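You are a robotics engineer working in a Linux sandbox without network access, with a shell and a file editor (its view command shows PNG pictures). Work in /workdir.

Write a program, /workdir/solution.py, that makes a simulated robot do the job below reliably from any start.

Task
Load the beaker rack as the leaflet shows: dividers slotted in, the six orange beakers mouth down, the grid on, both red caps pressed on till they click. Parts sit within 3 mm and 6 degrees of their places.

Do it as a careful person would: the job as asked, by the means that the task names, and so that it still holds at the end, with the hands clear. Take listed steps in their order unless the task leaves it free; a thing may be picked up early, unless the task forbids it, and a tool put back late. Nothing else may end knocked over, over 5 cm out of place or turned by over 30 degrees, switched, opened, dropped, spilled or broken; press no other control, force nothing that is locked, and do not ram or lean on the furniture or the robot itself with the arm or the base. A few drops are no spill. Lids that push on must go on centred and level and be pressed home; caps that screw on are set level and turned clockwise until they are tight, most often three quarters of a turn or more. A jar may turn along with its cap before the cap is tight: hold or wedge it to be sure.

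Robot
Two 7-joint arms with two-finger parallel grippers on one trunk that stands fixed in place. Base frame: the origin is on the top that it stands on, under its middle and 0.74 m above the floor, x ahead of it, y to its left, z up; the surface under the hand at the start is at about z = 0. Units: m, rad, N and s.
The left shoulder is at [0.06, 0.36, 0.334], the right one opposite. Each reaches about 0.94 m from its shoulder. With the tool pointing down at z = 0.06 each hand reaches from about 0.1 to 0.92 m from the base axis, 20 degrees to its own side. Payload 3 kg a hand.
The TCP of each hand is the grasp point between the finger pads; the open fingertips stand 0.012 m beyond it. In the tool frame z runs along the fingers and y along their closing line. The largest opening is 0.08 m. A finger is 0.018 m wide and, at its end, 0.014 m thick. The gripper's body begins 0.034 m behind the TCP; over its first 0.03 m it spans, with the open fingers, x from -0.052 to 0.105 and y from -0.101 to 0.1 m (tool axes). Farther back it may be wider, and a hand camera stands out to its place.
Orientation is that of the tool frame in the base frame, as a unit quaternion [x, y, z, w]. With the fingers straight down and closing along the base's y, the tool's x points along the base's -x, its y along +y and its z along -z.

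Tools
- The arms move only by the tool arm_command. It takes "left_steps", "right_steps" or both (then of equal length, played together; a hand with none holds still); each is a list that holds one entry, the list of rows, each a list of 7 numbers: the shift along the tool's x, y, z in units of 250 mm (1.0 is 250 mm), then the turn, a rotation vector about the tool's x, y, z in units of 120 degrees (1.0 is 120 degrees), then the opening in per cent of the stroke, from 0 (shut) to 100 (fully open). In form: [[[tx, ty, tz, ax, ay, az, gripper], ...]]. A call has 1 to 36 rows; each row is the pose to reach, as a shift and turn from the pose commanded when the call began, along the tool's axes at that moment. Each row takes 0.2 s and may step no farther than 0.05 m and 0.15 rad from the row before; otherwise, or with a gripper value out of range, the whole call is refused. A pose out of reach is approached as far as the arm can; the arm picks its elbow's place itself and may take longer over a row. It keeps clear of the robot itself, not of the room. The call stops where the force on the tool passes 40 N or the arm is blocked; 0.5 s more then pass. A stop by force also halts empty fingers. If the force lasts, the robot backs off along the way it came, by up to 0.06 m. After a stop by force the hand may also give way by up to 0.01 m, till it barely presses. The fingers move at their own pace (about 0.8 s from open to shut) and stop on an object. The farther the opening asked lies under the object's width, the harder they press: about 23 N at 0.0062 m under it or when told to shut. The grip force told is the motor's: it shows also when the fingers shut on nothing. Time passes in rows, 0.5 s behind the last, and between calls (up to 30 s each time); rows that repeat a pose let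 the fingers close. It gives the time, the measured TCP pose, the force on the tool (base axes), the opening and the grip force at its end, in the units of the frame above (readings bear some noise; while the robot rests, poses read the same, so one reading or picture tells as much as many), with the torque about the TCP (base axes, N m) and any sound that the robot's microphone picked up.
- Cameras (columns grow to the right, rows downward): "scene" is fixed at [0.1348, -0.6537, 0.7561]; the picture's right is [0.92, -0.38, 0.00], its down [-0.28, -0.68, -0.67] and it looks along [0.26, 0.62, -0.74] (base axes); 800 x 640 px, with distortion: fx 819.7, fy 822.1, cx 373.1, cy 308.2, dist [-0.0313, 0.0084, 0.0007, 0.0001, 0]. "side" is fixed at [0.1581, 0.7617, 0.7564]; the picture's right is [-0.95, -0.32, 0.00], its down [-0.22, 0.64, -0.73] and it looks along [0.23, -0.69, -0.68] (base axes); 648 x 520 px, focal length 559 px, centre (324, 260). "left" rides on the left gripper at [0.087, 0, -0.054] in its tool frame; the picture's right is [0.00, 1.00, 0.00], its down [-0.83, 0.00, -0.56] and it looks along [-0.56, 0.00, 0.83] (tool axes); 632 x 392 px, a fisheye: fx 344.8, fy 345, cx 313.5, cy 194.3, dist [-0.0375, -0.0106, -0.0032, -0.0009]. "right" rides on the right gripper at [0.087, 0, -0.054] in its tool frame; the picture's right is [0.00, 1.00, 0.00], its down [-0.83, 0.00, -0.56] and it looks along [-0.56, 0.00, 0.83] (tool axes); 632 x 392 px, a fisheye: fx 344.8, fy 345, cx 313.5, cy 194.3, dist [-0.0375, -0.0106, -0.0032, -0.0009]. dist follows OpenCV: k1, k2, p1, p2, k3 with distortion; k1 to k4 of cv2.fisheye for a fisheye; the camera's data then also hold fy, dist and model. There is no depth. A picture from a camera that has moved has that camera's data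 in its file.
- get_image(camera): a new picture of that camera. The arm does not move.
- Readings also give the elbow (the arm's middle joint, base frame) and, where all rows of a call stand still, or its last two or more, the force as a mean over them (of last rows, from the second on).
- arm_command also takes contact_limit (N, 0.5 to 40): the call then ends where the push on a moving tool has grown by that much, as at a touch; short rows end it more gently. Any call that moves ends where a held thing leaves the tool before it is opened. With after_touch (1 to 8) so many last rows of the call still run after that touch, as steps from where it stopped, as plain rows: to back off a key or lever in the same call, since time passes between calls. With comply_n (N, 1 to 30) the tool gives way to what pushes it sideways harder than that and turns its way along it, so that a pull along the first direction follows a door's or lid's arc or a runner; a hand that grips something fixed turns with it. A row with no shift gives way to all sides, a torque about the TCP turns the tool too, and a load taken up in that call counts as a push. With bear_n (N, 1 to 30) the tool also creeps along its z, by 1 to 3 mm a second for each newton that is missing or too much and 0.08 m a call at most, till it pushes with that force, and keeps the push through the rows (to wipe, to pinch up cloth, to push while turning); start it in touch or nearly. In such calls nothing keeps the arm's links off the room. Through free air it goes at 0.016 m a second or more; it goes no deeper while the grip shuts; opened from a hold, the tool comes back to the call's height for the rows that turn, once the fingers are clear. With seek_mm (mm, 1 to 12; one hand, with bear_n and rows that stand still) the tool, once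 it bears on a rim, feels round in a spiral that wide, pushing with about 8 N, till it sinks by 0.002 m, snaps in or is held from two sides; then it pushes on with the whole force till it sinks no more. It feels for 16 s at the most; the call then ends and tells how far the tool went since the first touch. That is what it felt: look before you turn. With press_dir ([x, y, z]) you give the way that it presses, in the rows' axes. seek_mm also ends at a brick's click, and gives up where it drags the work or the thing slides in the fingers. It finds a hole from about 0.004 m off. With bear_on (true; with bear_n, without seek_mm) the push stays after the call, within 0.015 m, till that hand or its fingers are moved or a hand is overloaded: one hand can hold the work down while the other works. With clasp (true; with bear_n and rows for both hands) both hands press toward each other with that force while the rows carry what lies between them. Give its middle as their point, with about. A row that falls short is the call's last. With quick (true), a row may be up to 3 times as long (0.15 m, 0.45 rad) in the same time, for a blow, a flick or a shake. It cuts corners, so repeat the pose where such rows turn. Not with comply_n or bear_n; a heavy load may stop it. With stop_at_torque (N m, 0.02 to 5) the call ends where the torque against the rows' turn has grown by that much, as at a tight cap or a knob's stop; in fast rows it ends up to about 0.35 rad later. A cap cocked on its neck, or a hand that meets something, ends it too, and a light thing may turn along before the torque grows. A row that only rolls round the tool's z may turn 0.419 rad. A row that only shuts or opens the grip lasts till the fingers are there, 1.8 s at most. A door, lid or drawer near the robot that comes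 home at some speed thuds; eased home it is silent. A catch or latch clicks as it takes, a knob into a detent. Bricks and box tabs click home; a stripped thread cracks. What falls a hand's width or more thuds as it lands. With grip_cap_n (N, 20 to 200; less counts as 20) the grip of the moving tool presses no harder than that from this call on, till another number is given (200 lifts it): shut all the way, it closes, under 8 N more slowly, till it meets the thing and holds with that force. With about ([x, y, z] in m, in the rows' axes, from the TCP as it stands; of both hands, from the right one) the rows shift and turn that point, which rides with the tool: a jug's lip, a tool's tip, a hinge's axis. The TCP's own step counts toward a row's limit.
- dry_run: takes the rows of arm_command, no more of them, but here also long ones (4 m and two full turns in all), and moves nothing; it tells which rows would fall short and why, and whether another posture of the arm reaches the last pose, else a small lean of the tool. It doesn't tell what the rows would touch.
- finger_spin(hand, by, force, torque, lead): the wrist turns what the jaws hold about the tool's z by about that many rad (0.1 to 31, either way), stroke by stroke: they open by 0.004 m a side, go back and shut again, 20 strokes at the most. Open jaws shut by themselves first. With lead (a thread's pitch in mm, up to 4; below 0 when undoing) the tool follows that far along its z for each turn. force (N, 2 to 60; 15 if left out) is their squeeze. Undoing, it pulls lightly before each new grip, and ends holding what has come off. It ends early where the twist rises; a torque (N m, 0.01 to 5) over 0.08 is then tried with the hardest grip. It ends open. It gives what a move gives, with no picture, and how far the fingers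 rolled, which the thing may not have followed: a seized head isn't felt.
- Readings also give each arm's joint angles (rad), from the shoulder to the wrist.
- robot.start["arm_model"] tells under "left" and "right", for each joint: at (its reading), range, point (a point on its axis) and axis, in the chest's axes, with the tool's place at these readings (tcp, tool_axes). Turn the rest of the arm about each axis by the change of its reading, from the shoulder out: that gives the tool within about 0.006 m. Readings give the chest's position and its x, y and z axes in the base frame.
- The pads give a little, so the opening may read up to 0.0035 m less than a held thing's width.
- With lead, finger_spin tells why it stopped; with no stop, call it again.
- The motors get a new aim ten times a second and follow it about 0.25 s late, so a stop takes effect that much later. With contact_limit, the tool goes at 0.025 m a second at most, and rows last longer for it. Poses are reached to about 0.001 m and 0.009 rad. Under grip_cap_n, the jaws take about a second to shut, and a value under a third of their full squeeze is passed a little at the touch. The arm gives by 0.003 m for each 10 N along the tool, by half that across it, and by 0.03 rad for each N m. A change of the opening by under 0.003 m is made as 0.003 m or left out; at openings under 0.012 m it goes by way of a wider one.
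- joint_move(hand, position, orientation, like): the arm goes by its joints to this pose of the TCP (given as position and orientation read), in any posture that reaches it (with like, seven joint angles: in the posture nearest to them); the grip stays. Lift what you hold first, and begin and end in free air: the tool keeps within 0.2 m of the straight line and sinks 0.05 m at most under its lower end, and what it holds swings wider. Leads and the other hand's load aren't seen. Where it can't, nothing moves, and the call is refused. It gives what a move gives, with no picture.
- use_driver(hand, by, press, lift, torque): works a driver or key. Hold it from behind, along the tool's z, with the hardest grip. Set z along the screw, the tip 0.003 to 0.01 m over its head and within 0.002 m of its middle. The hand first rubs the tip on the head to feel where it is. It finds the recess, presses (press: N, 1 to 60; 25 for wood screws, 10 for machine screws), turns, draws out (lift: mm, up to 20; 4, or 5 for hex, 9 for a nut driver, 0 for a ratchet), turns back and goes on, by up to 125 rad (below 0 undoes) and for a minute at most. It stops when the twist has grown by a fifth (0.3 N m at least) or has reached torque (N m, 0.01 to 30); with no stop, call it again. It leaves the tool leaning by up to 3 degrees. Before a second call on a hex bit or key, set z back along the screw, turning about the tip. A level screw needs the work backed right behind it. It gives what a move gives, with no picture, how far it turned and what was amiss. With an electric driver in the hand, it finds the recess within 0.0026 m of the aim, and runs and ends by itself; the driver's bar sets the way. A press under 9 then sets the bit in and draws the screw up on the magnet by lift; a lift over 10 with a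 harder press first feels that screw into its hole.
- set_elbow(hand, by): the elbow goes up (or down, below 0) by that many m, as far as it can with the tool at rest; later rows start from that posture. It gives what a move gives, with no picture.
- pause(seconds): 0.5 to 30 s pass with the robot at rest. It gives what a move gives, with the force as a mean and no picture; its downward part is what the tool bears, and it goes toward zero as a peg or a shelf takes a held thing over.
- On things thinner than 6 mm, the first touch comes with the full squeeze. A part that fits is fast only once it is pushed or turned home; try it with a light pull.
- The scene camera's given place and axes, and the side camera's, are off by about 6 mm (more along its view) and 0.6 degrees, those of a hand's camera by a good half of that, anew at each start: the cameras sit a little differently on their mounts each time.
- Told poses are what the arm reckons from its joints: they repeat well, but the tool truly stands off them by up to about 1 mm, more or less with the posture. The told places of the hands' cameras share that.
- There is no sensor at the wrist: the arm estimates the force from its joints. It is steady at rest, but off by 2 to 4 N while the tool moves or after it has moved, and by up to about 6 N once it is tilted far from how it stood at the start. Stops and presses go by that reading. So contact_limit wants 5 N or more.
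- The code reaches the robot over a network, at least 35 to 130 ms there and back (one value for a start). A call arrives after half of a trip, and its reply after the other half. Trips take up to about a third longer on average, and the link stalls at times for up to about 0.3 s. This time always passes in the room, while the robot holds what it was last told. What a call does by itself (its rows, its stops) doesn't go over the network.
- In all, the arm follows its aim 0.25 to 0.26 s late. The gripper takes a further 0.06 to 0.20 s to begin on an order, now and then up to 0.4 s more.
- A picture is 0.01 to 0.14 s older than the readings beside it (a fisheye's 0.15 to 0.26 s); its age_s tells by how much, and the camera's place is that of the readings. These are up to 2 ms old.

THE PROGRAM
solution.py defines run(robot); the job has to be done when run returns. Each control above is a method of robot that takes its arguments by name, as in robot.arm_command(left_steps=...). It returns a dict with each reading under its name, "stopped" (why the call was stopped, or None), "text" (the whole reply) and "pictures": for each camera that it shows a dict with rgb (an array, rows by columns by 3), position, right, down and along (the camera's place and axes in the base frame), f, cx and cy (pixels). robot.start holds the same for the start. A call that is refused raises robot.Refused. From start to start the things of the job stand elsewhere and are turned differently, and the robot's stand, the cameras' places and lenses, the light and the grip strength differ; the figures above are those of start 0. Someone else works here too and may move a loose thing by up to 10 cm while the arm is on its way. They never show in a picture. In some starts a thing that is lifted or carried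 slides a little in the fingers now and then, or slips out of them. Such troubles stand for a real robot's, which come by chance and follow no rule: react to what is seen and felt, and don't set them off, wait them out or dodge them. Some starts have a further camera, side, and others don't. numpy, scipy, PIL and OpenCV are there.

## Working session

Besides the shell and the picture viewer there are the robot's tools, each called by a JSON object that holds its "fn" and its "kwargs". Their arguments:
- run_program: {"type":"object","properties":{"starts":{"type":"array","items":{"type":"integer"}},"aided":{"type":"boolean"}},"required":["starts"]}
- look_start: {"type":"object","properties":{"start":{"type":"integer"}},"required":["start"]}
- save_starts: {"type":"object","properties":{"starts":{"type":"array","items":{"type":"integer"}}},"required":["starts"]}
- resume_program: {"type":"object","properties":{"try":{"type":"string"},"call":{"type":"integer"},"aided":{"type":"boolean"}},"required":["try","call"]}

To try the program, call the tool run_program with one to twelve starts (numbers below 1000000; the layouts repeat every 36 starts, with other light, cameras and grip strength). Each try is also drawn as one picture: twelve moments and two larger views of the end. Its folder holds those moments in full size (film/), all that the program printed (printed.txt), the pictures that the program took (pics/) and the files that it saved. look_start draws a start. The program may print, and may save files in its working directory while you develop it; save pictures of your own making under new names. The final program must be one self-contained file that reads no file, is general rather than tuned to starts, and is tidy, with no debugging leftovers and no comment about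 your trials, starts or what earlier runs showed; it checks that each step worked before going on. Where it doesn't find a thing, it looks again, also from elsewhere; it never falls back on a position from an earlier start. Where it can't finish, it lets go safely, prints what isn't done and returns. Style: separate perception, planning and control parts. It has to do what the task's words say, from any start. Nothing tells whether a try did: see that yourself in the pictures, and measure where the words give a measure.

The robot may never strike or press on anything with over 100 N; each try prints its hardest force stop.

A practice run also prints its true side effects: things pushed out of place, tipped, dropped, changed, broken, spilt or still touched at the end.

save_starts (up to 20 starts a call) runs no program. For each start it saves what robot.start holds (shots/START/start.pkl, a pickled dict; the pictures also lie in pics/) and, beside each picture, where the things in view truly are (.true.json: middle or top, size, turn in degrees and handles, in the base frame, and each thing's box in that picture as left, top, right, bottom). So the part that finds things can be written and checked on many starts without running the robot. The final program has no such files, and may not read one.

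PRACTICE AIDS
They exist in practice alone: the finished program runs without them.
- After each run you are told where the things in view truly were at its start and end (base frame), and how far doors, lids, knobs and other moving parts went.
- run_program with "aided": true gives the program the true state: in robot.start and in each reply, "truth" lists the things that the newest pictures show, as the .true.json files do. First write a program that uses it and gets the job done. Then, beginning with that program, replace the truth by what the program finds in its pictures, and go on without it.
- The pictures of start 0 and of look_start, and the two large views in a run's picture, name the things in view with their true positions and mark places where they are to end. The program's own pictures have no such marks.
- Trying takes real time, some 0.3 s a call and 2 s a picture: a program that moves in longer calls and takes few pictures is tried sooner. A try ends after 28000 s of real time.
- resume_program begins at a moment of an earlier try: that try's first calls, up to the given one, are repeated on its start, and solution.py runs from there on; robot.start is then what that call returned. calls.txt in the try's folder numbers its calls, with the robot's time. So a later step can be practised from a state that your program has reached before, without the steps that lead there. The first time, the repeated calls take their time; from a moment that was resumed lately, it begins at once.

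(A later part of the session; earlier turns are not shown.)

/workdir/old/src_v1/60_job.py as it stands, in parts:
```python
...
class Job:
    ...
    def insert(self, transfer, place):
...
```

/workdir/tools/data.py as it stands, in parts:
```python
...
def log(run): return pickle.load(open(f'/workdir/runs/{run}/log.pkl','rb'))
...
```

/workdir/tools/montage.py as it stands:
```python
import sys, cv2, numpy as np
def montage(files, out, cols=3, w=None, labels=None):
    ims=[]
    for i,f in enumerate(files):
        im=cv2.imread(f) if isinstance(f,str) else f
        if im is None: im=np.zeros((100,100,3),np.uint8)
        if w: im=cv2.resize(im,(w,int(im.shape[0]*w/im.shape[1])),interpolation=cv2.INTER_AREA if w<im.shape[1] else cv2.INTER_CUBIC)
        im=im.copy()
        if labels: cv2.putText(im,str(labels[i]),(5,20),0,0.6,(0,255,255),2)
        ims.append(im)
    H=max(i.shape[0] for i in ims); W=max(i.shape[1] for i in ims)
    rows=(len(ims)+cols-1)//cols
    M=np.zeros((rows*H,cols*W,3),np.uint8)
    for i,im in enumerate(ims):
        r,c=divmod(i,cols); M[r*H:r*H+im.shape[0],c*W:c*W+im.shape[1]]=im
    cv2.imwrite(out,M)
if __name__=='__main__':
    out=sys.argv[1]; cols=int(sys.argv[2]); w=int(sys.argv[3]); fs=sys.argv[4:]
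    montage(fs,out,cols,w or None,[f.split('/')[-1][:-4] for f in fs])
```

```bash
cd /workdir; tail -45 runs/026_start35/notes.txt | cut -c1-220; echo ------; tail -40 runs/026_start9/notes.txt | cut -c1-220; cat tmp/show.py
```

```text
#325   rack 1394 0.79 [-0.0 0.2 0.0 0.0 -0.0 0.1]
#325   seat 8 182 0.76 [0.5 0.1 0.0 -0.0 -0.0 -0.0]
#325   seat 3 150 0.9 [-0.3 0.0 0.2 0.0 0.0 0.0]
#325   seat 5 58 0.97 [-1.0 -0.2 0.0 0.0 -0.0 -0.0]
#325 move 5.06 place
#336 pick left beaker(0.2674 -0.2113 -0.0002 y-0.0 l0.2 s0.99) moved [0.2 0.7 0.6 0.0 -0.0 -0.0] grip [0.0 0.0 74.0 -0.0 -172.0 -0.0]
#339   confirm 80 1 [0.3 -0.2 0.1 0.1 -0.1 -0.0]
#341   confirm 82 0.95 [0.3 -0.0 0.1 0.1 -0.1 -0.0]
#342 gripped 0.0465 20.3
#346   load 64 0.72 [0.2 0.1 0.2 -0.0 0.4 0.0] 1.3
#346   rack 602 0.89 [0.7 -0.3 -0.0 0.0 -0.0 0.3]
#348   load 63 0.95 [0.4 0.1 0.3 -0.0 0.9 -0.0] 3.1
#348   rack 1028 0.87 [0.0 -0.0 0.0 -0.0 0.0 -0.0]
#350 inserted left False [0.0 0.5 1.4 -0.1 -0.0 -0.0] [0.2, -2.1, 1.1]
#354   clings 0.25 76
#364   rack 1342 0.8 [-0.5 -0.1 0.0 -0.0 0.0 -0.0]
#364   seat 7 200 0.71 [0.7 0.1 0.1 -0.0 -0.0 -0.0]
#364   seat 3 201 0.79 [-0.3 0.3 0.2 0.0 0.0 0.0]
#364   seat 5 141 0.87 [-1.1 -0.2 0.1 0.0 -0.0 -0.0]
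#364   seat 8 198 0.78 [0.6 -0.1 0.1 -0.0 -0.0 0.0]
#364 move 5.36 place
#372 pick left beaker(0.3330 -0.3423 -0.0008 y0.0 l0.1 s1.00) moved [0.7 0.2 0.3 0.0 0.3 0.0] grip [0.0 0.0 74.0 0.0 180.0 0.0]
#375   confirm 82 0.91 [-0.2 0.4 0.3 -0.0 0.2 0.0]
#377   confirm 82 0.82 [-0.1 0.2 0.3 -0.1 0.2 0.0]
#378 gripped 0.0467 18.6
#383     > {'stopped': 'ft hand): the force on the tool passed its limit at', 'stopped (left hand)': 'the force on the tool passed its limit at 111 N (the readings are from after the stop); the commanded pose is now the 
#383 SETBACK the left arm met something [224.   62.3 126.6]
#384 SETBACK the left hand has no clear way [220.4  59.7 228.5]
#384 SETBACK the left hand has no clear way [220.4  59.7 228.5]
#384 SETBACK the left hand has no clear way [220.4  59.7 228.5]
#384 SETBACK the left hand has no clear way [220.4  59.7 228.5]
#384 SETBACK the left hand has no clear way [220.4  59.7 228.5]
#384 SETBACK the left hand has no clear way [220.4  59.7 228.5]
#384 SETBACK the left hand has no clear way [220.4  59.7 228.5]
#384 SETBACK the left hand has no clear way [220.4  59.7 228.5]
#384 SETBACK the left hand has no clear way [220.4  59.7 228.5]
#384 SETBACK the left hand has no clear way [220.4  59.7 228.5]
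#384 SETBACK the left hand has no clear way [220.4  59.7 228.5]
#384 SETBACK the left hand has no clear way [220.4  59.7 228.5]
#384 SETBACK the left hand has no clear way [220.4  59.7 228.5]
#384 SETBACK the left hand has no clear way [220.4  59.7 228.5]
#384 SETBACK the left hand has no clear way [220.4  59.7 228.5]
#384 SETBACK the left hand has no clear way [220.4  59.7 228.5]
#384 SETBACK the left hand has no clear way [220.4  59.7 228.5]
#384 wall 1214 cpu 133
------
#159   seat 2 445 0.8 [0.1 -0.3 0.5 0.0 0.0 -0.0]
#159   seat 1 552 0.81 [0.1 0.2 0.6 0.1 0.0 -0.1]
#159 move 3.27 place
#170 pick right beaker(0.1540 -0.2446 -0.0016 y0.0 l0.2 s1.00) moved [0.4 -0.5 -0.7 -0.2 0.0 -0.0] grip [0.0 0.0 81.0 -0.0 -128.0 -0.0]
#173   confirm 40 1 [-0.3 0.3 1.1 0.0 -0.0 -0.0]
#175   confirm 31 1 [-0.3 0.1 1.3 0.0 -0.0 -0.0]
#176 gripped 0.0472 19.6
#180   load 22 1 [-0.0 0.0 -0.2 0.0 -0.1 0.0] 0.3
#180   rack 237 0.77 [0.2 -0.0 -0.0 0.0 -0.0 0.1]
#182   load 22 1 [-0.2 0.0 -0.4 -0.0 -0.3 -0.0] 0.9
#182   rack 538 0.81 [-0.0 -0.1 -0.0 -0.0 0.0 -0.1]
#184 inserted right False [-0.4 -0.3 0.8 0.0 0.3 -0.1] [0.8, 2.8, 1.2]
#188   clings 0.3 30
#199   rack 1750 0.84 [0.1 0.2 -0.0 -0.0 0.0 -0.0]
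#199   seat 3 137 0.93 [0.5 0.4 0.0 -0.0 -0.0 -0.0]
#199 move 5.25 place
#210 pick left beaker(0.3041 -0.3552 -0.0003 y0.0 l0.2 s0.99) moved [-0.3 -0.6 0.2 -0.1 0.1 0.0] grip [0.0 0.0 74.0 -0.0 -172.0 -0.0]
#213   confirm 82 1 [-0.0 -0.0 0.2 -0.0 0.2 0.0]
#215   confirm 68 0.99 [0.0 0.4 -0.1 -0.0 0.2 0.0]
#216 gripped 0.0477 19.8
#221     > {'stopped': 'ft hand): the force on the tool passed its limit at', 'stopped (left hand)': 'the force on the tool passed its limit at 50 N (the readings are from after the stop); the commanded pose is now the m
#221 SETBACK the left arm met something [218.4 -14.1 147.7]
#222 SETBACK the left hand has no clear way [217.7 -13.6 227. ]
#222 SETBACK the left hand has no clear way [217.7 -13.6 227. ]
#222 SETBACK the left hand has no clear way [217.7 -13.6 227. ]
#222 SETBACK the left hand has no clear way [217.7 -13.6 227. ]
#222 SETBACK the left hand has no clear way [217.7 -13.6 227. ]
#222 SETBACK the left hand has no clear way [217.7 -13.6 227. ]
#222 SETBACK the left hand has no clear way [217.7 -13.6 227. ]
#222 SETBACK the left hand has no clear way [217.7 -13.6 227. ]
#222 SETBACK the left hand has no clear way [217.7 -13.6 227. ]
#222 SETBACK the left hand has no clear way [217.7 -13.6 227. ]
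#222 SETBACK the left hand has no clear way [217.7 -13.6 227. ]
#222 SETBACK the left hand has no clear way [217.7 -13.6 227. ]
#222 SETBACK the left hand has no clear way [217.7 -13.6 227. ]
#222 SETBACK the left hand has no clear way [217.7 -13.6 227. ]
#222 SETBACK the left hand has no clear way [217.7 -13.6 227. ]
#222 SETBACK the left hand has no clear way [217.7 -13.6 227. ]
#222 SETBACK the left hand has no clear way [217.7 -13.6 227. ]
#222 wall 851 cpu 133
import sys; sys.path.insert(0,'tools')
import data, numpy as np, lib_built as L
np.set_printoptions(precision=2,suppress=True,linewidth=200)
lg=data.log(sys.argv[1]); st=lg[0][2]; arms={s:L.Arm(st,s) for s in L.SIDES}
for k in range(int(sys.argv[2]),int(sys.argv[3])+1):
    n,kw,r=lg[k]
    if n=='get_image': continue
    side='left' if 'left_steps' in kw or kw.get('hand')=='left' else 'right'
    if side+'_position' not in r: print(k,r); continue
    P=L.pose(r[side+'_position'],L.Rotation.from_quat(r[side+'_orientation']).as_matrix())
    a,room=arms[side].solve([P])
    print(k,side,len(kw.get(side+'_steps',[[]])[0]),{a:b for a,b in kw.items() if 'steps' not in a},'t%.1f'%r['time'],np.array(r[side+'_position'])*1e3,'q',np.array(r[side+'_joint angles']),'mine',a[0],'F',r[side+'_ft_force'],(r['stopped'] or '')[:90])
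    if len(sys.argv)>4: print('     ',r['text'][:int(sys.argv[4])].replace('\n',' | '))
```

View /workdir/runs/026_start35/film.png

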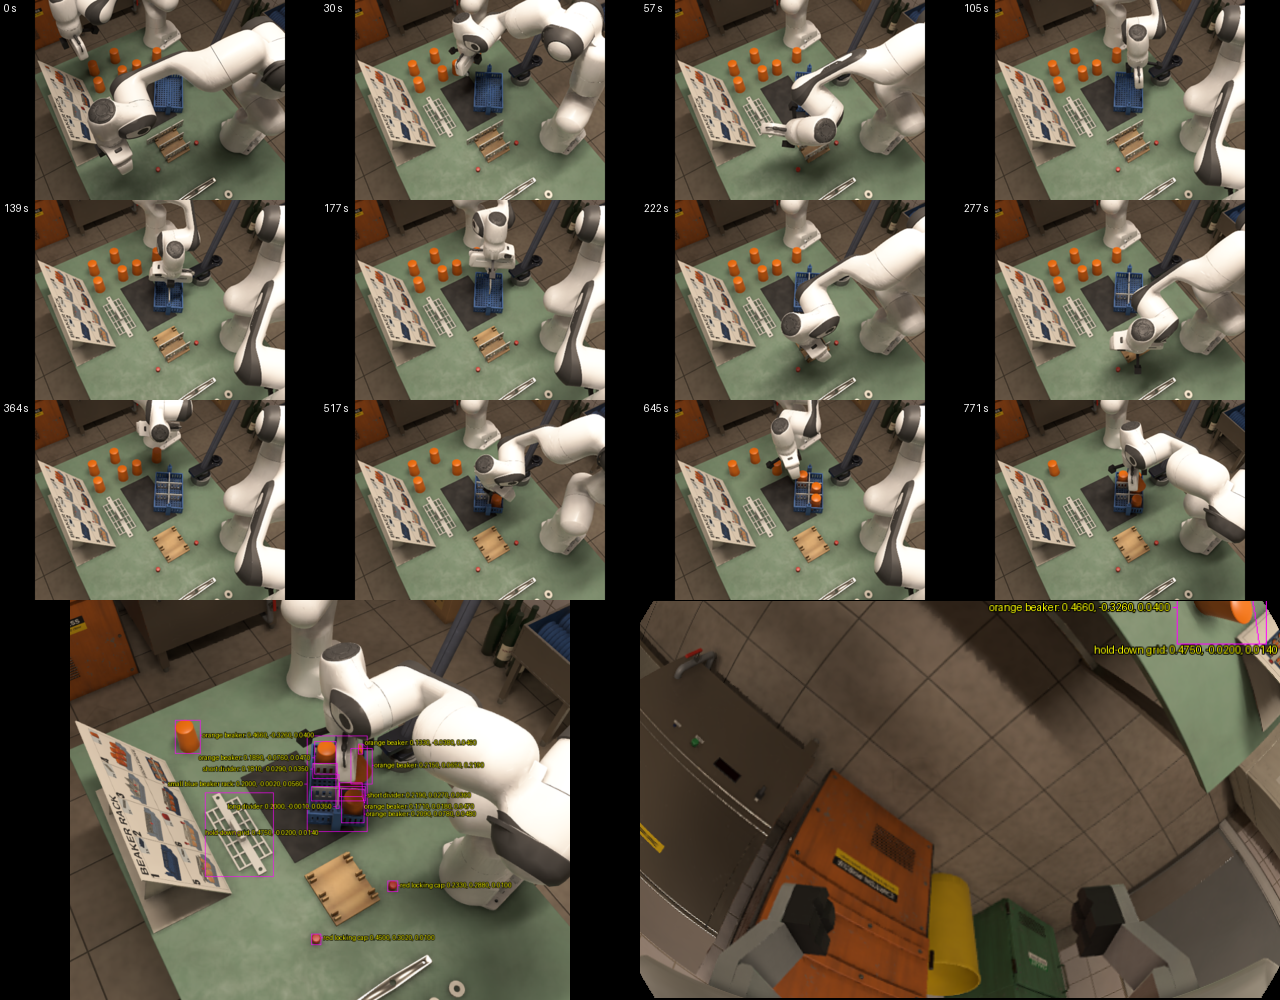

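```bash
cd /workdir; export PYTHONPATH=$PYTHONPATH:/workdir; python3 tmp/show.py 026_start35 365 384 | cut -c1-330; echo; python3 tmp/show.py 026_start9 205 222 | cut -c1-330
```

```text
365 left 3 {} t727.0 [191.6 -23.8 167.1] q [ 1.23 -0.1  -0.03  2.68  0.3   0.6  -1.93] mine [ 1.21 -0.1   0.    2.68  0.31  0.6  -1.93] F [2.4, -3.2, 0.9] 
366 left 0 {'hand': 'left', 'position': [0.39002866169457584, -0.2845536107030023, 0.18419829603945476], 'orientation': [0.9203638479474381, 0.3812272678426779, -0.08052121414328274, 0.033354035999920595], 'like': [1.0647901390445218, 0.6715099106350997, 0.0, 1.488116597435474, 0.20759834967214594, 0.9436508823407687, -1.4103043
367 left 3 {} t730.9 [ 390.  -284.7  184.4] q [ 1.09  0.67 -0.03  1.48  0.23  0.95 -1.42] mine [ 1.07  0.67  0.    1.49  0.21  0.95 -1.41] F [0.0, 0.8, 0.8] 
369 left 0 {'hand': 'left', 'position': [0.38998739696204693, -0.28476060947754145, 0.21518060432439834], 'orientation': [0.9212275648113694, 0.3792807991950885, -0.08013295311372169, 0.0326275806477203], 'like': [1.0633908981063496, 0.6346273442613849, 0.0, 1.4668537387103786, 0.1984187155365067, 1.0024456641446546, -1.40097888
370 left 25 {} t737.4 [ 331.9 -342.5  226.1] q [ 1.48  0.81 -0.42  1.19  0.32  1.2   1.4 ] mine [ 1.2   0.77  0.    1.2  -0.    1.17  1.55] F [2.2, 0.2, 0.9] 
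371 left 3 {} t738.5 [ 332.  -342.5  226.3] q [ 1.48  0.81 -0.42  1.19  0.32  1.2   1.4 ] mine [ 1.2   0.77  0.    1.2  -0.    1.17  1.55] F [2.2, 0.1, 1.0] 
373 left 3 {} t740.4 [ 332.  -342.5  226.2] q [ 1.48  0.81 -0.42  1.19  0.32  1.2   1.4 ] mine [ 1.2   0.77  0.    1.2  -0.    1.17  1.55] F [2.2, 0.1, 0.9] 
374 left 16 {'contact_limit': 8} t747.5 [ 332.5 -342.1  103.4] q [ 0.94  0.96  0.38  1.24 -0.38  1.    1.72] mine [ 1.2   0.92  0.    1.25 -0.    0.97  1.55] F [1.6, -2.0, 1.4] 
376 left 7 {'contact_limit': 8} t749.9 [ 333.1 -342.1   73. ] q [ 0.95  1.02  0.37  1.22 -0.38  0.97  1.73] mine [1.2  0.98 0.   1.23 0.   0.94 1.55] F [1.0, -1.2, 3.0] 
378 left 3 {'grip_cap_n': 20} t752.1 [ 333.1 -342.1   73. ] q [ 0.95  1.02  0.37  1.22 -0.38  0.97  1.73] mine [1.2  0.98 0.   1.23 0.   0.94 1.55] F [1.1, -1.3, 3.1] 
380 left 15 {} t755.8 [ 333.3 -341.7  225.6] q [ 0.92  0.82  0.44  1.18 -0.34  1.22  1.71] mine [1.2  0.77 0.   1.19 0.   1.18 1.55] F [0.9, -1.3, -0.1] 
381 left 23 {} t762.2 [ 433.3 -146.4  318.3] q [ 0.11  0.42  0.98  1.75 -0.45  1.2  -1.28] mine [ 0.95  0.26  0.    1.76 -0.08  1.13 -1.52] F [0.9, -2.5, -2.8] 
382 left 19 {} t766.5 [266.4  35.9 225.6] q [-1.21  0.55  2.17  2.7  -0.63  0.87 -2.25] mine [ 1.01 -0.34  0.    2.74 -0.03  0.72 -2.7 ] F [2.7, -0.7, -1.3] 
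383 left 0 {'hand': 'left', 'position': [0.23777973710374511, 0.10189574037450301, 0.09287186676164977], 'orientation': [0.9314077776589778, -0.2994480206198672, -0.10420457046280236, -0.17875078225806693], 'like': [-0.09937597938447273, 0.1078486820794517, 1.0865, 2.7207941282257018, -0.33133162353255446, 0.7970380122469706, -2
384 left 12 {} t771.1 [220.4  59.7 228.5] q [-1.06  0.64  2.15  2.68 -0.61  1.16 -2.2 ] mine [ 1.11 -0.37  0.    2.72 -0.07  0.99 -2.64] F [1.6, -1.4, -1.4] 

205 left 3 {} t429.0 [ 362.1 -296.   185.1] q [ 1.08  0.66  0.04  1.5   0.17  0.93 -1.35] mine [ 1.11  0.66  0.    1.5   0.21  0.93 -1.37] F [1.3, 0.9, -0.4] 
207 left 0 {'hand': 'left', 'position': [0.33539086649554484, -0.15685524532072653, 0.3460333426185339], 'orientation': [-0.17318352072128998, 0.9824060842728399, -0.01271142965643103, -0.06873262173359763], 'like': [1.0413373508427142, 0.1168935505693764, 0.0, 1.8822608808976404, 0.14986517298886748, 1.1705945571131215, 1.32986
208 left 11 {} t437.1 [ 302.9 -354.4  226.2] q [1.17 0.78 0.07 1.19 0.1  1.18 1.53] mine [1.21 0.77 0.   1.19 0.15 1.18 1.51] F [-0.9, 0.7, -0.6] 
209 left 3 {} t438.2 [ 302.9 -354.3  226.3] q [1.17 0.78 0.07 1.19 0.1  1.18 1.53] mine [1.21 0.77 0.   1.19 0.15 1.18 1.51] F [-0.9, 0.7, -0.6] 
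211 left 3 {} t439.9 [ 303.  -354.3  226.2] q [1.17 0.78 0.07 1.19 0.1  1.18 1.53] mine [1.21 0.77 0.   1.19 0.15 1.18 1.5 ] F [-0.9, 0.7, -0.6] 
212 left 16 {'contact_limit': 8} t446.4 [ 304.  -354.7  103.8] q [ 0.86  1.02  0.54  1.22 -0.37  1.01  1.71] mine [1.21 0.93 0.   1.23 0.17 0.99 1.47] F [-0.6, -0.9, -0.2] 
214 left 7 {'contact_limit': 8} t448.9 [ 304.2 -355.2   73.1] q [ 0.87  1.07  0.52  1.21 -0.37  0.97  1.71] mine [1.21 0.99 0.   1.22 0.18 0.94 1.46] F [2.0, -0.8, -0.6] 
216 left 3 {'grip_cap_n': 20} t451.1 [ 304.1 -355.3   73.3] q [ 0.87  1.07  0.52  1.21 -0.37  0.97  1.71] mine [1.21 0.99 0.   1.22 0.18 0.94 1.46] F [1.9, -1.0, -0.3] 
218 left 15 {} t454.8 [ 304.2 -355.3  226.4] q [ 0.83  0.86  0.59  1.18 -0.32  1.2   1.72] mine [1.21 0.78 0.   1.18 0.16 1.18 1.5 ] F [2.1, -0.8, -2.0] 
219 left 26 {} t464.8 [ 312.7 -179.7  284.7] q [-0.08  0.49  1.32  2.01 -0.55  0.98 -0.93] mine [ 1.13  0.14  0.    2.04  0.04  0.87 -1.33] F [2.1, -0.5, 0.0] 
220 left 16 {} t468.5 [268.4 -27.9 225.6] q [-0.74  0.81  1.81  2.57 -1.06  0.96 -2.32] mine [ 1.08 -0.21  0.    2.66 -0.02  0.55 -3.03] F [2.0, -0.7, -1.0] 
221 left 0 {'hand': 'left', 'position': [0.21682238102852486, 0.04347426173752228, 0.07049873448048416], 'orientation': [0.8400177384812635, -0.5140453191887951, -0.10532455533813838, -0.13796502056585494], 'like': [0.16751432936383726, 0.3006115294463064, 0.904, 2.6145780741187714, -0.5426777020565796, 0.7548413354519298, -2.67
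222 left 11 {} t472.8 [217.7 -13.6 227. ] q [-0.73  0.74  1.92  2.6  -0.89  1.05 -2.4 ] mine [ 1.18 -0.27  0.    2.67 -0.07  0.73 -3.  ] F [0.5, -1.7, -1.7] 
```

```bash
cd /workdir; cut -c1-200 runs/026_start22/notes.txt | head -70
```

```text
#34 cal left rack(0.1877 0.0763 0.0027 y98.1 l1.3 s0.00) [-3.6 0.9 -9.3 -0.1 0.2 0.2] 6
#55 cal right rack(0.1873 0.0760 0.0018 y98.0 l1.3 s0.00) [-1.9 0.8 -6.9 -0.0 0.3 -0.2] 6
#55 survey rack(0.1873 0.0760 0.0018 y98.0 l1.3 s0.00) divider stand(0.3343 0.2798 -0.0000 y0.1 l0.0 s0.56) short divider(0.3352 0.3327 0.0080 y0.2 l0.0 s0.85) long divider(0.3354 0.2283 0.0080 y0.1 l
#55 move 6.09 place
#62 pick right long divider(0.3346 0.2283 0.0079 y-0.0 l0.2 s0.88) moved [-0.7 0.0 -0.1 -0.0 0.2 -0.1] grip [0.0 0.0 49.0 -0.0 -172.0 -0.0]
#65   confirm 88 0.97 [-3.6 0.1 0.1 -0.0 -0.0 -0.1]
#67   confirm 162 0.93 [-2.6 0.2 1.5 -0.0 -0.1 -0.1]
#68 gripped 0.0038 21.8
#69     > {'stopped': 'row 12 (right hand): the held thing left the tool; '}
#69 SETBACK the long divider is lost [334.  228.5 194.4]
#83   rack 3808 0.87 [0.1 0.4 0.0 -0.0 -0.0 0.0]
#83 suspect long divider(0.1006 0.1438 0.1339 y-21.6 l41.1 s0.82) long divider(0.1010 0.1405 0.1362 y-23.9 l42.8 s0.54) 341
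#97   close long divider(0.0906 0.1749 0.1782 y158.1 l139.3 s0.34) 961
#97 suspect long divider(0.1004 0.1605 0.1763 y-13.3 l149.0 s0.82) long divider(0.1158 0.1372 0.1362 y165.9 l32.9 s0.48) 340
#110   close long divider(0.1001 0.1643 0.1820 y-13.6 l148.7 s0.33) 1028
#110 search [0.3 0.2 0. ]
#123   rack 870 0.76 [-0.4 0.5 0.0 -0.0 -0.0 0.1]
#123 suspect long divider(0.3598 0.5293 0.0033 y-0.0 l44.6 s0.63) long divider(0.3573 0.4918 0.0367 y-178.5 l132.7 s0.71) 657
#133   close long divider(0.3600 0.5313 -0.0052 y1.4 l43.9 s0.48) 1755
#133 suspect long divider(0.3081 0.2213 0.0745 y-174.5 l157.5 s0.47) long divider(0.3082 0.2187 0.0796 y-174.7 l158.5 s0.64) 581
#145   close long divider(0.3075 0.2198 0.0846 y-174.7 l158.8 s0.46) 1198
#145 suspect long divider(0.3812 0.4694 0.0827 y-3.7 l94.1 s0.56) long divider(0.3302 0.4769 0.0767 y178.9 l84.4 s0.76) 599
#158   close long divider(0.3913 0.4726 0.0811 y-1.4 l95.7 s0.49) 1247
#158 search [0.5 0.3 0. ]
#171   rack 3769 0.84 [0.2 -0.4 -0.0 -0.0 -0.0 0.1]
#171 suspect long divider(-0.0518 0.1830 0.1293 y178.8 l58.6 s0.82) long divider(-0.0528 0.1889 0.1290 y-177.9 l59.4 s0.40) 405
#175   close long divider(-0.0582 0.1757 0.1310 y179.4 l58.5 s0.34) 700
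#175 suspect long divider(0.3961 0.4993 0.0355 y179.2 l137.1 s0.69) long divider(0.3936 0.4940 0.0388 y177.6 l137.4 s0.57) 512
#186   close long divider(0.3925 0.5331 -0.0035 y-2.6 l43.4 s0.44) 1678
#186 suspect long divider(-0.0395 0.4877 0.1403 y-0.3 l125.5 s0.51) long divider(-0.0452 0.5310 0.1016 y178.7 l55.7 s0.53) 417
#198   close long divider(-0.0394 0.5315 0.1058 y-179.3 l57.0 s0.29) 1283
#198 search [0.2 0.3 0. ]
#213   rack 4501 0.92 [0.6 -0.8 -0.0 0.0 0.0 -0.1]
#213 suspect long divider(-0.0198 0.1380 0.1928 y-0.3 l73.5 s0.63) long divider(-0.0740 0.1429 0.2122 y179.0 l109.7 s0.56) 135
#225   close long divider(-0.0741 0.1431 0.2119 y178.6 l110.2 s0.33) 836
#225 suspect long divider(0.3095 0.2122 0.1024 y0.9 l100.0 s0.25) long divider(0.3152 0.2090 0.1021 y0.2 l100.4 s0.75) 239
#239   close long divider(0.3117 0.2091 0.1011 y0.3 l101.2 s0.50) 906
#239 suspect long divider(0.4336 0.2392 0.0088 y179.9 l16.0 s0.38) long divider(0.4243 0.2413 0.0057 y-179.8 l16.6 s0.59) 480
#249   close long divider(0.4182 0.2398 0.0103 y-179.7 l16.6 s0.38) 1351
#249 search [0.2 0.1 0. ]
#264   rack 2297 0.72 [-0.1 0.9 0.0 0.0 0.0 -0.0]
#264 suspect long divider(0.2268 -0.0128 0.1621 y152.9 l105.0 s0.38) long divider(0.2473 -0.0636 0.1533 y-41.3 l81.0 s0.47) 530
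#274   close long divider(0.2474 -0.0686 0.1518 y-32.7 l76.9 s0.31) 1361
#274 search [0.5 0.  0. ]
#287   rack 4362 0.92 [0.4 -1.1 -0.0 0.0 0.0 -0.0]
#287 suspect long divider(0.4140 0.2250 0.0579 y-179.3 l163.8 s0.41) long divider(0.4095 0.2269 0.0562 y-179.5 l163.8 s0.67) 465
#297   close long divider(0.3962 0.2374 0.0096 y0.6 l16.7 s0.56) 1405
#297 suspect long divider(0.3477 0.2195 0.0700 y-178.5 l156.9 s0.24) long divider(0.3441 0.2237 0.0663 y-179.4 l162.8 s0.66) 475
#309   close long divider(0.3387 0.2358 0.0187 y0.5 l18.9 s0.52) 1362
#309 suspect long divider(0.3889 0.2239 0.0621 y-179.4 l162.6 s0.37) long divider(0.3914 0.2232 0.0679 y-179.8 l160.7 s0.72) 478
#319   close long divider(0.3797 0.2388 0.0138 y0.1 l19.2 s0.55) 1436
#319 search [0.2 0.  0. ]
#333   rack 1779 0.76 [-1.5 -1.2 -0.0 0.0 0.0 -0.1]
#333 search [ 0.5 -0.3  0. ] long divider(0.3362 0.2114 0.0080 y-175.6 l0.0 s0.65)
#333 move 6.12 place
#340 pick right long divider(0.3464 0.2218 0.0083 y-177.4 l0.8 s0.88) moved [-10.9 -9.6 0.3 -0.8 -0.2 -1.7] grip [0.0 0.0 49.0 -0.0 -172.0 -0.0]
#343   confirm 86 0.81 [4.6 0.3 0.4 0.0 -0.0 0.4]
#345   confirm 58 0.69 [1.5 0.4 0.2 0.0 -0.0 0.4]
#346 gripped 0.0042 22.5
#349   rack 768 0.98 [0.8 1.4 0.0 -0.0 -0.0 0.0]
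#351   rack 1468 0.96 [0.1 0.2 0.0 0.0 0.0 -0.0]
#353     > {'stopped': 'row 13 (right hand): the force on the tool changed '}
#353 inserted right True [-0.0 0.0 19.6 0.3 -0.0 -0.3] [-1.8, 0.0, 1.3]
#353 SETBACK the long divider does not go in [185.5  76.7  76.7]
#362 measured 2 203 0.86 [8.4 -0.8 -8.7 1.6 -8.7 -0.9]
#362   rack 2058 0.79 [-2.5 1.2 0.0 -0.0 -0.0 0.3]
#367     > {'stopped': 'row 13 (right hand): the force on the tool changed '}
#367 inserted right True [0.5 -0.2 22.0 -0.1 0.2 0.2] [-0.1, 0.0, 0.5]
#367 SETBACK the long divider does not go in [183.2  80.   68.3]
#379 measured 3 251 0.55 [4.3 0.1 -12.0 1.2 7.2 0.8]
```

```bash
cd /workdir; cut -c1-200 runs/026_start1/notes.txt | head -90
```

```text
#34 cal left rack(0.3251 -0.2198 0.0029 y90.3 l0.1 s0.00) [-3.6 -1.9 0.5 -0.2 0.5 -0.3] 6
#55 cal right rack(0.3252 -0.2194 0.0034 y90.4 l0.1 s0.00) [-0.9 -1.4 -6.1 -0.4 0.1 -0.2] 6
#55 survey rack(0.3252 -0.2194 0.0034 y90.4 l0.1 s0.00) divider stand(0.3342 0.0307 -0.0000 y180.0 l0.0 s0.72) short divider(0.3348 0.0308 0.0080 y-179.8 l0.0 s0.89) long divider(0.3346 -0.0212 0.0080
#55 move 5.3 place
#62 pick right long divider(0.3345 -0.0216 0.0069 y-179.9 l0.2 s0.98) moved [0.1 0.3 -1.1 0.0 -0.2 -0.0] grip [12.0 0.0 49.0 -0.0 -156.0 -0.0]
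#65   confirm 82 0.99 [0.4 0.3 0.4 0.0 0.0 0.0]
#67   confirm 60 1 [0.0 0.1 0.4 -0.0 0.0 0.0]
#68 gripped 0.004 42.4
#71   rack 767 0.98 [0.0 0.0 0.0 -0.0 -0.0 -0.0]
#73   rack 1442 0.97 [0.1 0.1 -0.0 -0.0 -0.0 -0.0]
#78 inserted right False [0.6 -0.3 -1.2 0.3 0.2 -0.1] [-1.8, 1.2, 3.8]
#89   rack 2505 0.88 [0.1 -0.0 -0.0 -0.0 -0.0 -0.1]
#89   seat 0 730 0.8 [0.5 0.0 -0.2 -0.1 0.0 -0.0]
#89 move 5.15 place
#98 pick left short divider(0.3348 0.0819 0.0073 y-180.0 l0.2 s0.95) moved [-0.7 0.5 -0.7 0.2 0.0 -0.0] grip [-36.0 0.0 50.0 0.0 172.0 0.0]
#101   confirm 171 0.86 [-0.5 0.2 0.7 -0.1 0.0 0.0]
#103   confirm 126 0.83 [2.7 -0.0 0.3 -0.2 0.0 -0.4]
#104 gripped 0.004 42.6
#107   rack 895 0.9 [-0.5 -0.3 -0.0 -0.0 0.0 0.0]
#109   rack 1567 0.84 [0.0 -0.0 -0.0 -0.0 -0.0 -0.0]
#111 inserted left False [-0.1 -0.3 -0.8 0.0 0.0 0.3] [-0.8, 0.1, 1.9]
#121   rack 2569 0.88 [-0.0 0.1 -0.0 0.0 0.0 0.1]
#121   seat 2 498 0.84 [-0.3 0.3 -0.0 0.1 -0.0 0.1]
#121 move 5.24 place
#128 pick left short divider(0.3351 0.0299 0.0082 y179.9 l0.2 s0.92) moved [-0.3 0.9 0.2 0.2 -0.0 -0.2] grip [-36.0 0.0 50.0 0.0 172.0 0.0]
#131   confirm 171 0.82 [0.0 -0.1 0.1 -0.3 0.0 -0.1]
#133   confirm 127 0.76 [-0.3 -0.0 0.5 -0.2 0.0 -0.1]
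#134 gripped 0.004 43.4
#136     > {'stopped': 'row 4 (left hand): the held thing left the tool; th', 'heard': 'thud'}
#136 SETBACK the short divider is lost [380.2 -59.  207.8]
#150   rack 3418 0.9 [0.1 -0.2 -0.0 -0.0 -0.0 -0.0]
#150 search [ 0.3 -0.1  0. ] short divider(0.3073 0.8777 0.0080 y-177.2 l0.0 s0.88)
#150 move 5.2 place
#158 pick left short divider(0.3031 0.8692 0.0078 y179.9 l0.4 s0.52) moved [4.5 8.2 -0.2 0.4 -0.2 -2.9] grip [-36.0 0.0 50.0 0.0 172.0 0.0]
#158 SETBACK the short divider is lost [271.2 876.6 202.2]
#172   rack 779 0.48 [-0.5 -0.6 0.0 0.0 0.0 1.0]
#172 search [0.3 0.5 0. ] short divider(0.6310 -0.5367 0.0080 y113.1 l0.0 s0.89)
#172 move 5.1 place
#180 pick right short divider(0.6226 -0.5286 0.0086 y110.3 l0.3 s0.32) moved [10.8 4.6 0.6 -0.3 -0.1 -2.7] grip [-36.0 0.0 50.0 0.0 172.0 0.0]
#180 SETBACK the short divider is lost [ 645.3 -570.1  201.8]
#194   rack 2365 0.8 [0.7 0.7 0.0 0.0 0.0 0.3]
#194 suspect short divider(0.6874 -0.4195 0.0775 y-93.8 l121.5 s0.36) short divider(0.6865 -0.4147 0.0827 y-92.6 l119.8 s0.79) 112
#208   close short divider(0.6973 -0.4621 0.0574 y87.9 l61.6 s0.49) 345
#208 suspect short divider(0.6681 -0.6510 0.2308 y-30.3 l176.5 s0.41) short divider(0.6671 -0.6488 0.1806 y147.7 l3.6 s0.45) 80
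#219   close short divider(0.6605 -0.6527 0.2363 y-30.6 l176.5 s0.37) 519
#219 suspect short divider(0.6887 -0.4809 0.0669 y86.6 l59.9 s0.31) short divider(0.6811 -0.4354 0.0921 y-92.8 l119.7 s0.79) 196
#233   close short divider(0.6963 -0.4803 0.0665 y87.0 l61.4 s0.45) 493
#233 search [ 0.5 -0.4  0. ]
#248   rack 3058 0.88 [-0.3 -0.4 0.0 -0.0 -0.0 -0.1]
#248 suspect short divider(0.4352 0.0124 0.1004 y-46.7 l91.1 s0.67) short divider(0.4852 0.0097 0.0946 y-5.1 l90.3 s0.40) 338
#258   close short divider(0.4304 0.0113 0.1070 y-81.4 l92.3 s0.37) 887
#258 suspect short divider(0.4307 -0.0139 0.1105 y-56.4 l96.3 s0.46) short divider(0.4324 -0.0192 0.1005 y3.5 l89.2 s0.40) 394
#268   close short divider(0.4343 -0.0176 0.1040 y-45.0 l94.6 s0.33) 902
#268 search [ 0.5 -0.3  0. ]
#282   rack 4017 0.86 [-0.1 -0.0 -0.0 -0.0 -0.0 -0.0]
#282 suspect short divider(0.4877 0.0977 0.0107 y90.2 l69.7 s0.94) short divider(0.4887 0.0924 0.0087 y100.3 l69.5 s0.37) 412
#292   close short divider(0.4873 0.0924 0.0120 y89.9 l69.2 s0.34) 1018
#292 search [ 0.3 -0.2  0. ]
#306   rack 3236 0.88 [0.2 -0.1 -0.0 0.0 0.0 0.0]
#306 search [ 0.2 -0.3  0. ] short divider(0.4607 0.4009 0.0080 y3.0 l0.0 s0.95)
#306 move 5.13 place
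#314 pick left short divider(0.4608 0.4107 0.0093 y1.7 l0.4 s0.40) moved [0.6 9.8 1.3 -0.3 -0.2 -1.4] grip [36.0 0.0 50.0 -0.0 -172.0 -0.0]
#314 SETBACK the short divider is lost [496.9 402.6 201.6]
#328   rack 430 0.61 [-3.9 1.1 0.0 -0.0 -0.0 -0.2]
#328 suspect short divider(0.4236 0.4896 0.0311 y146.2 l122.8 s0.91) short divider(0.4242 0.4886 0.0327 y149.7 l120.8 s0.35) 640
#338   close short divider(0.4306 0.4907 0.0285 y146.3 l123.3 s0.33) 1143
#338 suspect short divider(0.3651 0.2473 -0.0005 y-0.0 l47.2 s0.66) short divider(0.3656 0.2885 0.0302 y-179.9 l130.8 s0.78) 489
#348   close short divider(0.3667 0.2889 0.0306 y-179.7 l130.7 s0.59) 1034
#348 suspect short divider(0.5465 0.5091 0.1861 y111.4 l89.4 s0.43) short divider(0.5244 0.5638 0.1858 y-67.8 l90.5 s0.44) 544
#359   close short divider(0.5524 0.5086 0.1824 y112.2 l89.5 s0.40) 1014
#359 search [0.5 0.4 0. ]
#372   rack 1068 0.59 [2.2 -0.4 -0.0 -0.0 -0.0 -0.0]
#372 suspect short divider(0.4137 0.4779 0.0034 y-125.4 l87.1 s0.77) short divider(0.4173 0.4753 0.0099 y84.0 l96.1 s0.50) 695
#384   close short divider(0.4181 0.4755 0.0101 y76.4 l95.0 s0.50) 1282
#384 suspect short divider(0.4485 -0.0187 0.0174 y-90.2 l67.9 s1.00) short divider(0.4529 -0.0244 0.0182 y-91.7 l69.2 s0.46) 510
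#394   close short divider(0.4519 -0.0235 0.0204 y-89.7 l65.9 s0.39) 1067
#394 suspect short divider(0.3607 0.2750 -0.0004 y-179.7 l19.6 s0.39) short divider(0.3556 0.2577 0.0446 y1.2 l158.7 s0.55) 567
#404   close short divider(0.3608 0.2556 0.0503 y0.9 l159.2 s0.49) 1002
#404 search [0.5 0.3 0. ]
#419   rack 1337 0.63 [3.6 -1.0 -0.0 0.0 0.0 0.0]
#419 suspect short divider(0.3486 0.5963 0.0033 y155.7 l90.5 s0.99) short divider(0.3980 0.6025 0.0066 y81.3 l91.7 s0.55) 523
#430   close short divider(0.3979 0.6027 0.0076 y58.9 l90.7 s0.52) 1067
#430 suspect short divider(0.1159 0.2202 0.2469 y-159.6 l94.3 s0.83) short divider(0.1159 0.2177 0.2461 y-166.6 l91.5 s0.69) 65
#443   close short divider(0.1165 0.2180 0.2447 y-166.3 l89.2 s0.41) 505
#443 suspect short divider(0.4871 -0.0022 0.0182 y85.1 l81.5 s0.95) short divider(0.4894 0.0007 0.0259 y-94.9 l93.7 s0.40) 223
#453   close short divider(0.4837 -0.0077 0.0171 y85.4 l83.0 s0.33) 847
#453 search [0.2 0.3 0. ]
#467   rack 2527 0.77 [-0.1 -0.4 -0.0 -0.0 -0.0 -0.0]
#467 search [0.5 0.  0. ] short divider(0.3033 0.8391 0.0080 y76.5 l0.0 s0.68)
#467 move 5.23 place
```

```bash
cd /workdir; export PYTHONPATH=$PYTHONPATH:/workdir; cat tmp/pics.py; cat tools/data.py | head -60; cat tools/replay.py; python3 - <<'E'
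import sys; sys.path.insert(0,'tools')
import data
for run,ks in (('026_start22',range(69,84)),('026_start1',range(136,151))):
    lg=data.log(run)
    for k in ks:
        n,kw,r=lg[k]
        if 'truth' in r and n=='get_image':
            print(run,k,[t for t in r['truth'] if 'divider' in str(t.get('name',t))][:3])
E
```

```text
import sys; sys.path.insert(0,'tools')
import data, cv2, numpy as np, glob
from montage import montage
run=sys.argv[1]; lg=data.log(run); files=[f for f in sorted(glob.glob(f'/workdir/runs/{run}/pics/*.png'),key=lambda f:int(f.split('/')[-1].split('_')[0])) if '/000_' not in f]
idx=[k for k,(n,kw,r) in enumerate(lg) if n=='get_image']; F=dict(zip(idx,files))
sel=[k for k in idx if any(int(a.split('-')[0])<=k<=int(a.split('-')[-1]) for a in sys.argv[3:])]
ims=[cv2.imread(F[k]) for k in sel]
ims=[(255*(i/255.)**0.7).astype(np.uint8) for i in ims]
cols=int(sys.argv[2])
montage(ims,'tmp/a.png',cols,min(632,1500//cols),sel); print(sel)
"""Loads recorded tries as views."""
import pickle, glob, json, cv2, numpy as np, sys
import lib_built as L
def log(run): return pickle.load(open(f'/workdir/runs/{run}/log.pkl','rb'))
def pictures(run):
    """(side, picture, readings) for each get_image of the run"""
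    lg=log(run); files=[f for f in sorted(glob.glob(f'/workdir/runs/{run}/pics/*.png'),key=lambda f:int(f.split('/')[-1].split('_')[0])) if '/000_' not in f]
    out=[]; last=lg[0][2]; k=0
    for name,kw,rep in lg[1:]:
        if name=='get_image' and 'pictures' in rep:
            side=kw['camera']; p=dict(rep['pictures'][side]); p['rgb']=cv2.imread(files[k])[...,::-1].copy(); p['file']=files[k]; k+=1
            out.append((side,p,last))
        elif 'left_position' in rep: last=rep
    return out
def truth(run):
    T={}
    for t in log(run)[0][2].get('truth',[]): T.setdefault(t['name'],[]).append(t)
    return T
def view(cam,side,p,rd):
    axes=np.array([p['right'],p['down'],p['along']]).T
    turned=L.Rotation.from_matrix(axes@L.CAMERA_MOUNT[:3,:3].T).as_matrix()
    v=L.View(cam,p['rgb'],L.pose(rd[f'{side}_position'],turned),rd[f'{side}_width']); v.side=side; v.p=p; v.rd=rd
    return v
def views(run):
    cams={}; out=[]
    for side,p,rd in pictures(run):
        if side not in cams: cams[side]=L.Camera(p)
        out.append(view(cams[side],side,p,rd))
    return out
def draw(view,things,scale=1,blockers=(),crop=None):
    im=np.clip(view.rgb,0,255).astype(np.uint8)[...,::-1]
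    im=cv2.resize(im,None,fx=scale,fy=scale,interpolation=cv2.INTER_CUBIC)
    P=[]
    for t in things:
        o=L.Outline(t,view,t.pose,blockers)
        if len(o.pixels)<2: continue
        d,w=o.match(1.5); P.append(o.pixels)
        for p,dd,ww in zip(o.pixels,d,w):
            q=((p+0.5)*scale-0.5).round().astype(int)
            cv2.circle(im,(int(q[0]),int(q[1])),0 if scale<2 else 1,(0,255,255) if abs(dd)<1.2 and ww>0.3 else (255,0,255),-1)
    if crop and P:
        c=(np.vstack(P).max(0)+np.vstack(P).min(0))/2*scale; x=int(np.clip(c[0]-crop[0]/2,0,im.shape[1]-crop[0])); y=int(np.clip(c[1]-crop[1]/2,0,im.shape[0]-crop[1])); im=im[y:y+crop[1],x:x+crop[0]]
    return im
def desc(t): return '%s(%.4f %.4f %.4f yaw %.1f lean %.1f s %.2f)'%(t.shape.name,*t.pose[:3,3],np.degrees(L.heading(t.pose)),np.degrees(L.lean(t.pose)),t.support)
"""Feeds a recorded try to a program (its own, or the current one) up to a call; gives the module and the job."""
import glob, pickle, cv2, types, sys, numpy as np
class Stop(BaseException): pass
class Fake:
    class Refused(Exception): pass
    def __init__(s, run, until):
        s.log=pickle.load(open(f'/workdir/runs/{run}/log.pkl','rb')); s.k=0; s.until=until
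        files=sorted(glob.glob(f'/workdir/runs/{run}/pics/*.png'),key=lambda f:int(f.split('/')[-1].split('_')[0]))
        s.files=dict(zip([k for k,e in enumerate(s.log) if e[0]=='get_image'],[f for f in files if '/000_' not in f]))
        s.start=dict(s.log[0][2]); s.start['pictures']={c:dict(p,rgb=cv2.imread(f'/workdir/runs/{run}/pics/000_{c}.png')[...,::-1].copy()) for c,p in s.start['pictures'].items()}
    def __getattr__(s,name):
        def call(**kw):
            s.k+=1
            if s.k>s.until or s.k>=len(s.log): raise Stop
            n,k0,r=s.log[s.k]
            if n!=name: print('DIVERGED at',s.k,n,name); raise Stop
            if 'refused' in r: raise s.Refused(r['refused'])
            r=dict(r)
            if n=='get_image': r['pictures']={kw['camera']:dict(r['pictures'][kw['camera']],rgb=cv2.imread(s.files[s.k])[...,::-1].copy())}
            return r
        return call
def replay(run, until, program=None, quiet=True, hook=None):
    m=types.ModuleType('prog'); sys.modules['prog']=m
    path=program or f'/workdir/runs/{run}/solution.py'
    exec(compile(open(path).read(),path,'exec'),m.__dict__)
    if hook: hook(m)
    fake=Fake(run,until); rec=m._Recorder(fake); job=m.Job(rec); frames={}
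    try: job.run()
    except Stop:
        tb=sys.exc_info()[2]
        while tb: frames[tb.tb_frame.f_code.co_name]=dict(tb.tb_frame.f_locals); tb=tb.tb_next
    if not quiet: print('\n'.join(n[:200] for n in m._NOTES))
    return m,job,frames
026_start22 74 []
026_start22 77 []
026_start22 80 []
026_start22 83 []
026_start1 141 []
026_start1 144 []
026_start1 147 []
026_start1 150 []
```

```bash
cd /workdir; export PYTHONPATH=$PYTHONPATH:/workdir; python3 tmp/pics.py 026_start22 2 70-83; cp tmp/a.png tmp/a1.png; python3 tmp/pics.py 026_start1 2 137-150; cp tmp/a.png tmp/a2.png; ls runs/026_start1 runs/026_start1/pics | head -30
```

```text
[74, 77, 80, 83]
[141, 144, 147, 150]
runs/026_start1:
calls.txt
film
film.png
log.pkl
notes.txt
pics
printed.txt
solution.py
states.pkl

runs/026_start1/pics:
000_left.json
000_left.png
000_right.json
000_right.png
000_scene.json
000_scene.png
000_side.json
000_side.png
007_right.json
007_right.png
011_right.json
011_right.png
016_left.json
016_left.png
019_left.json
019_left.png
023_left.json
023_left.png
```

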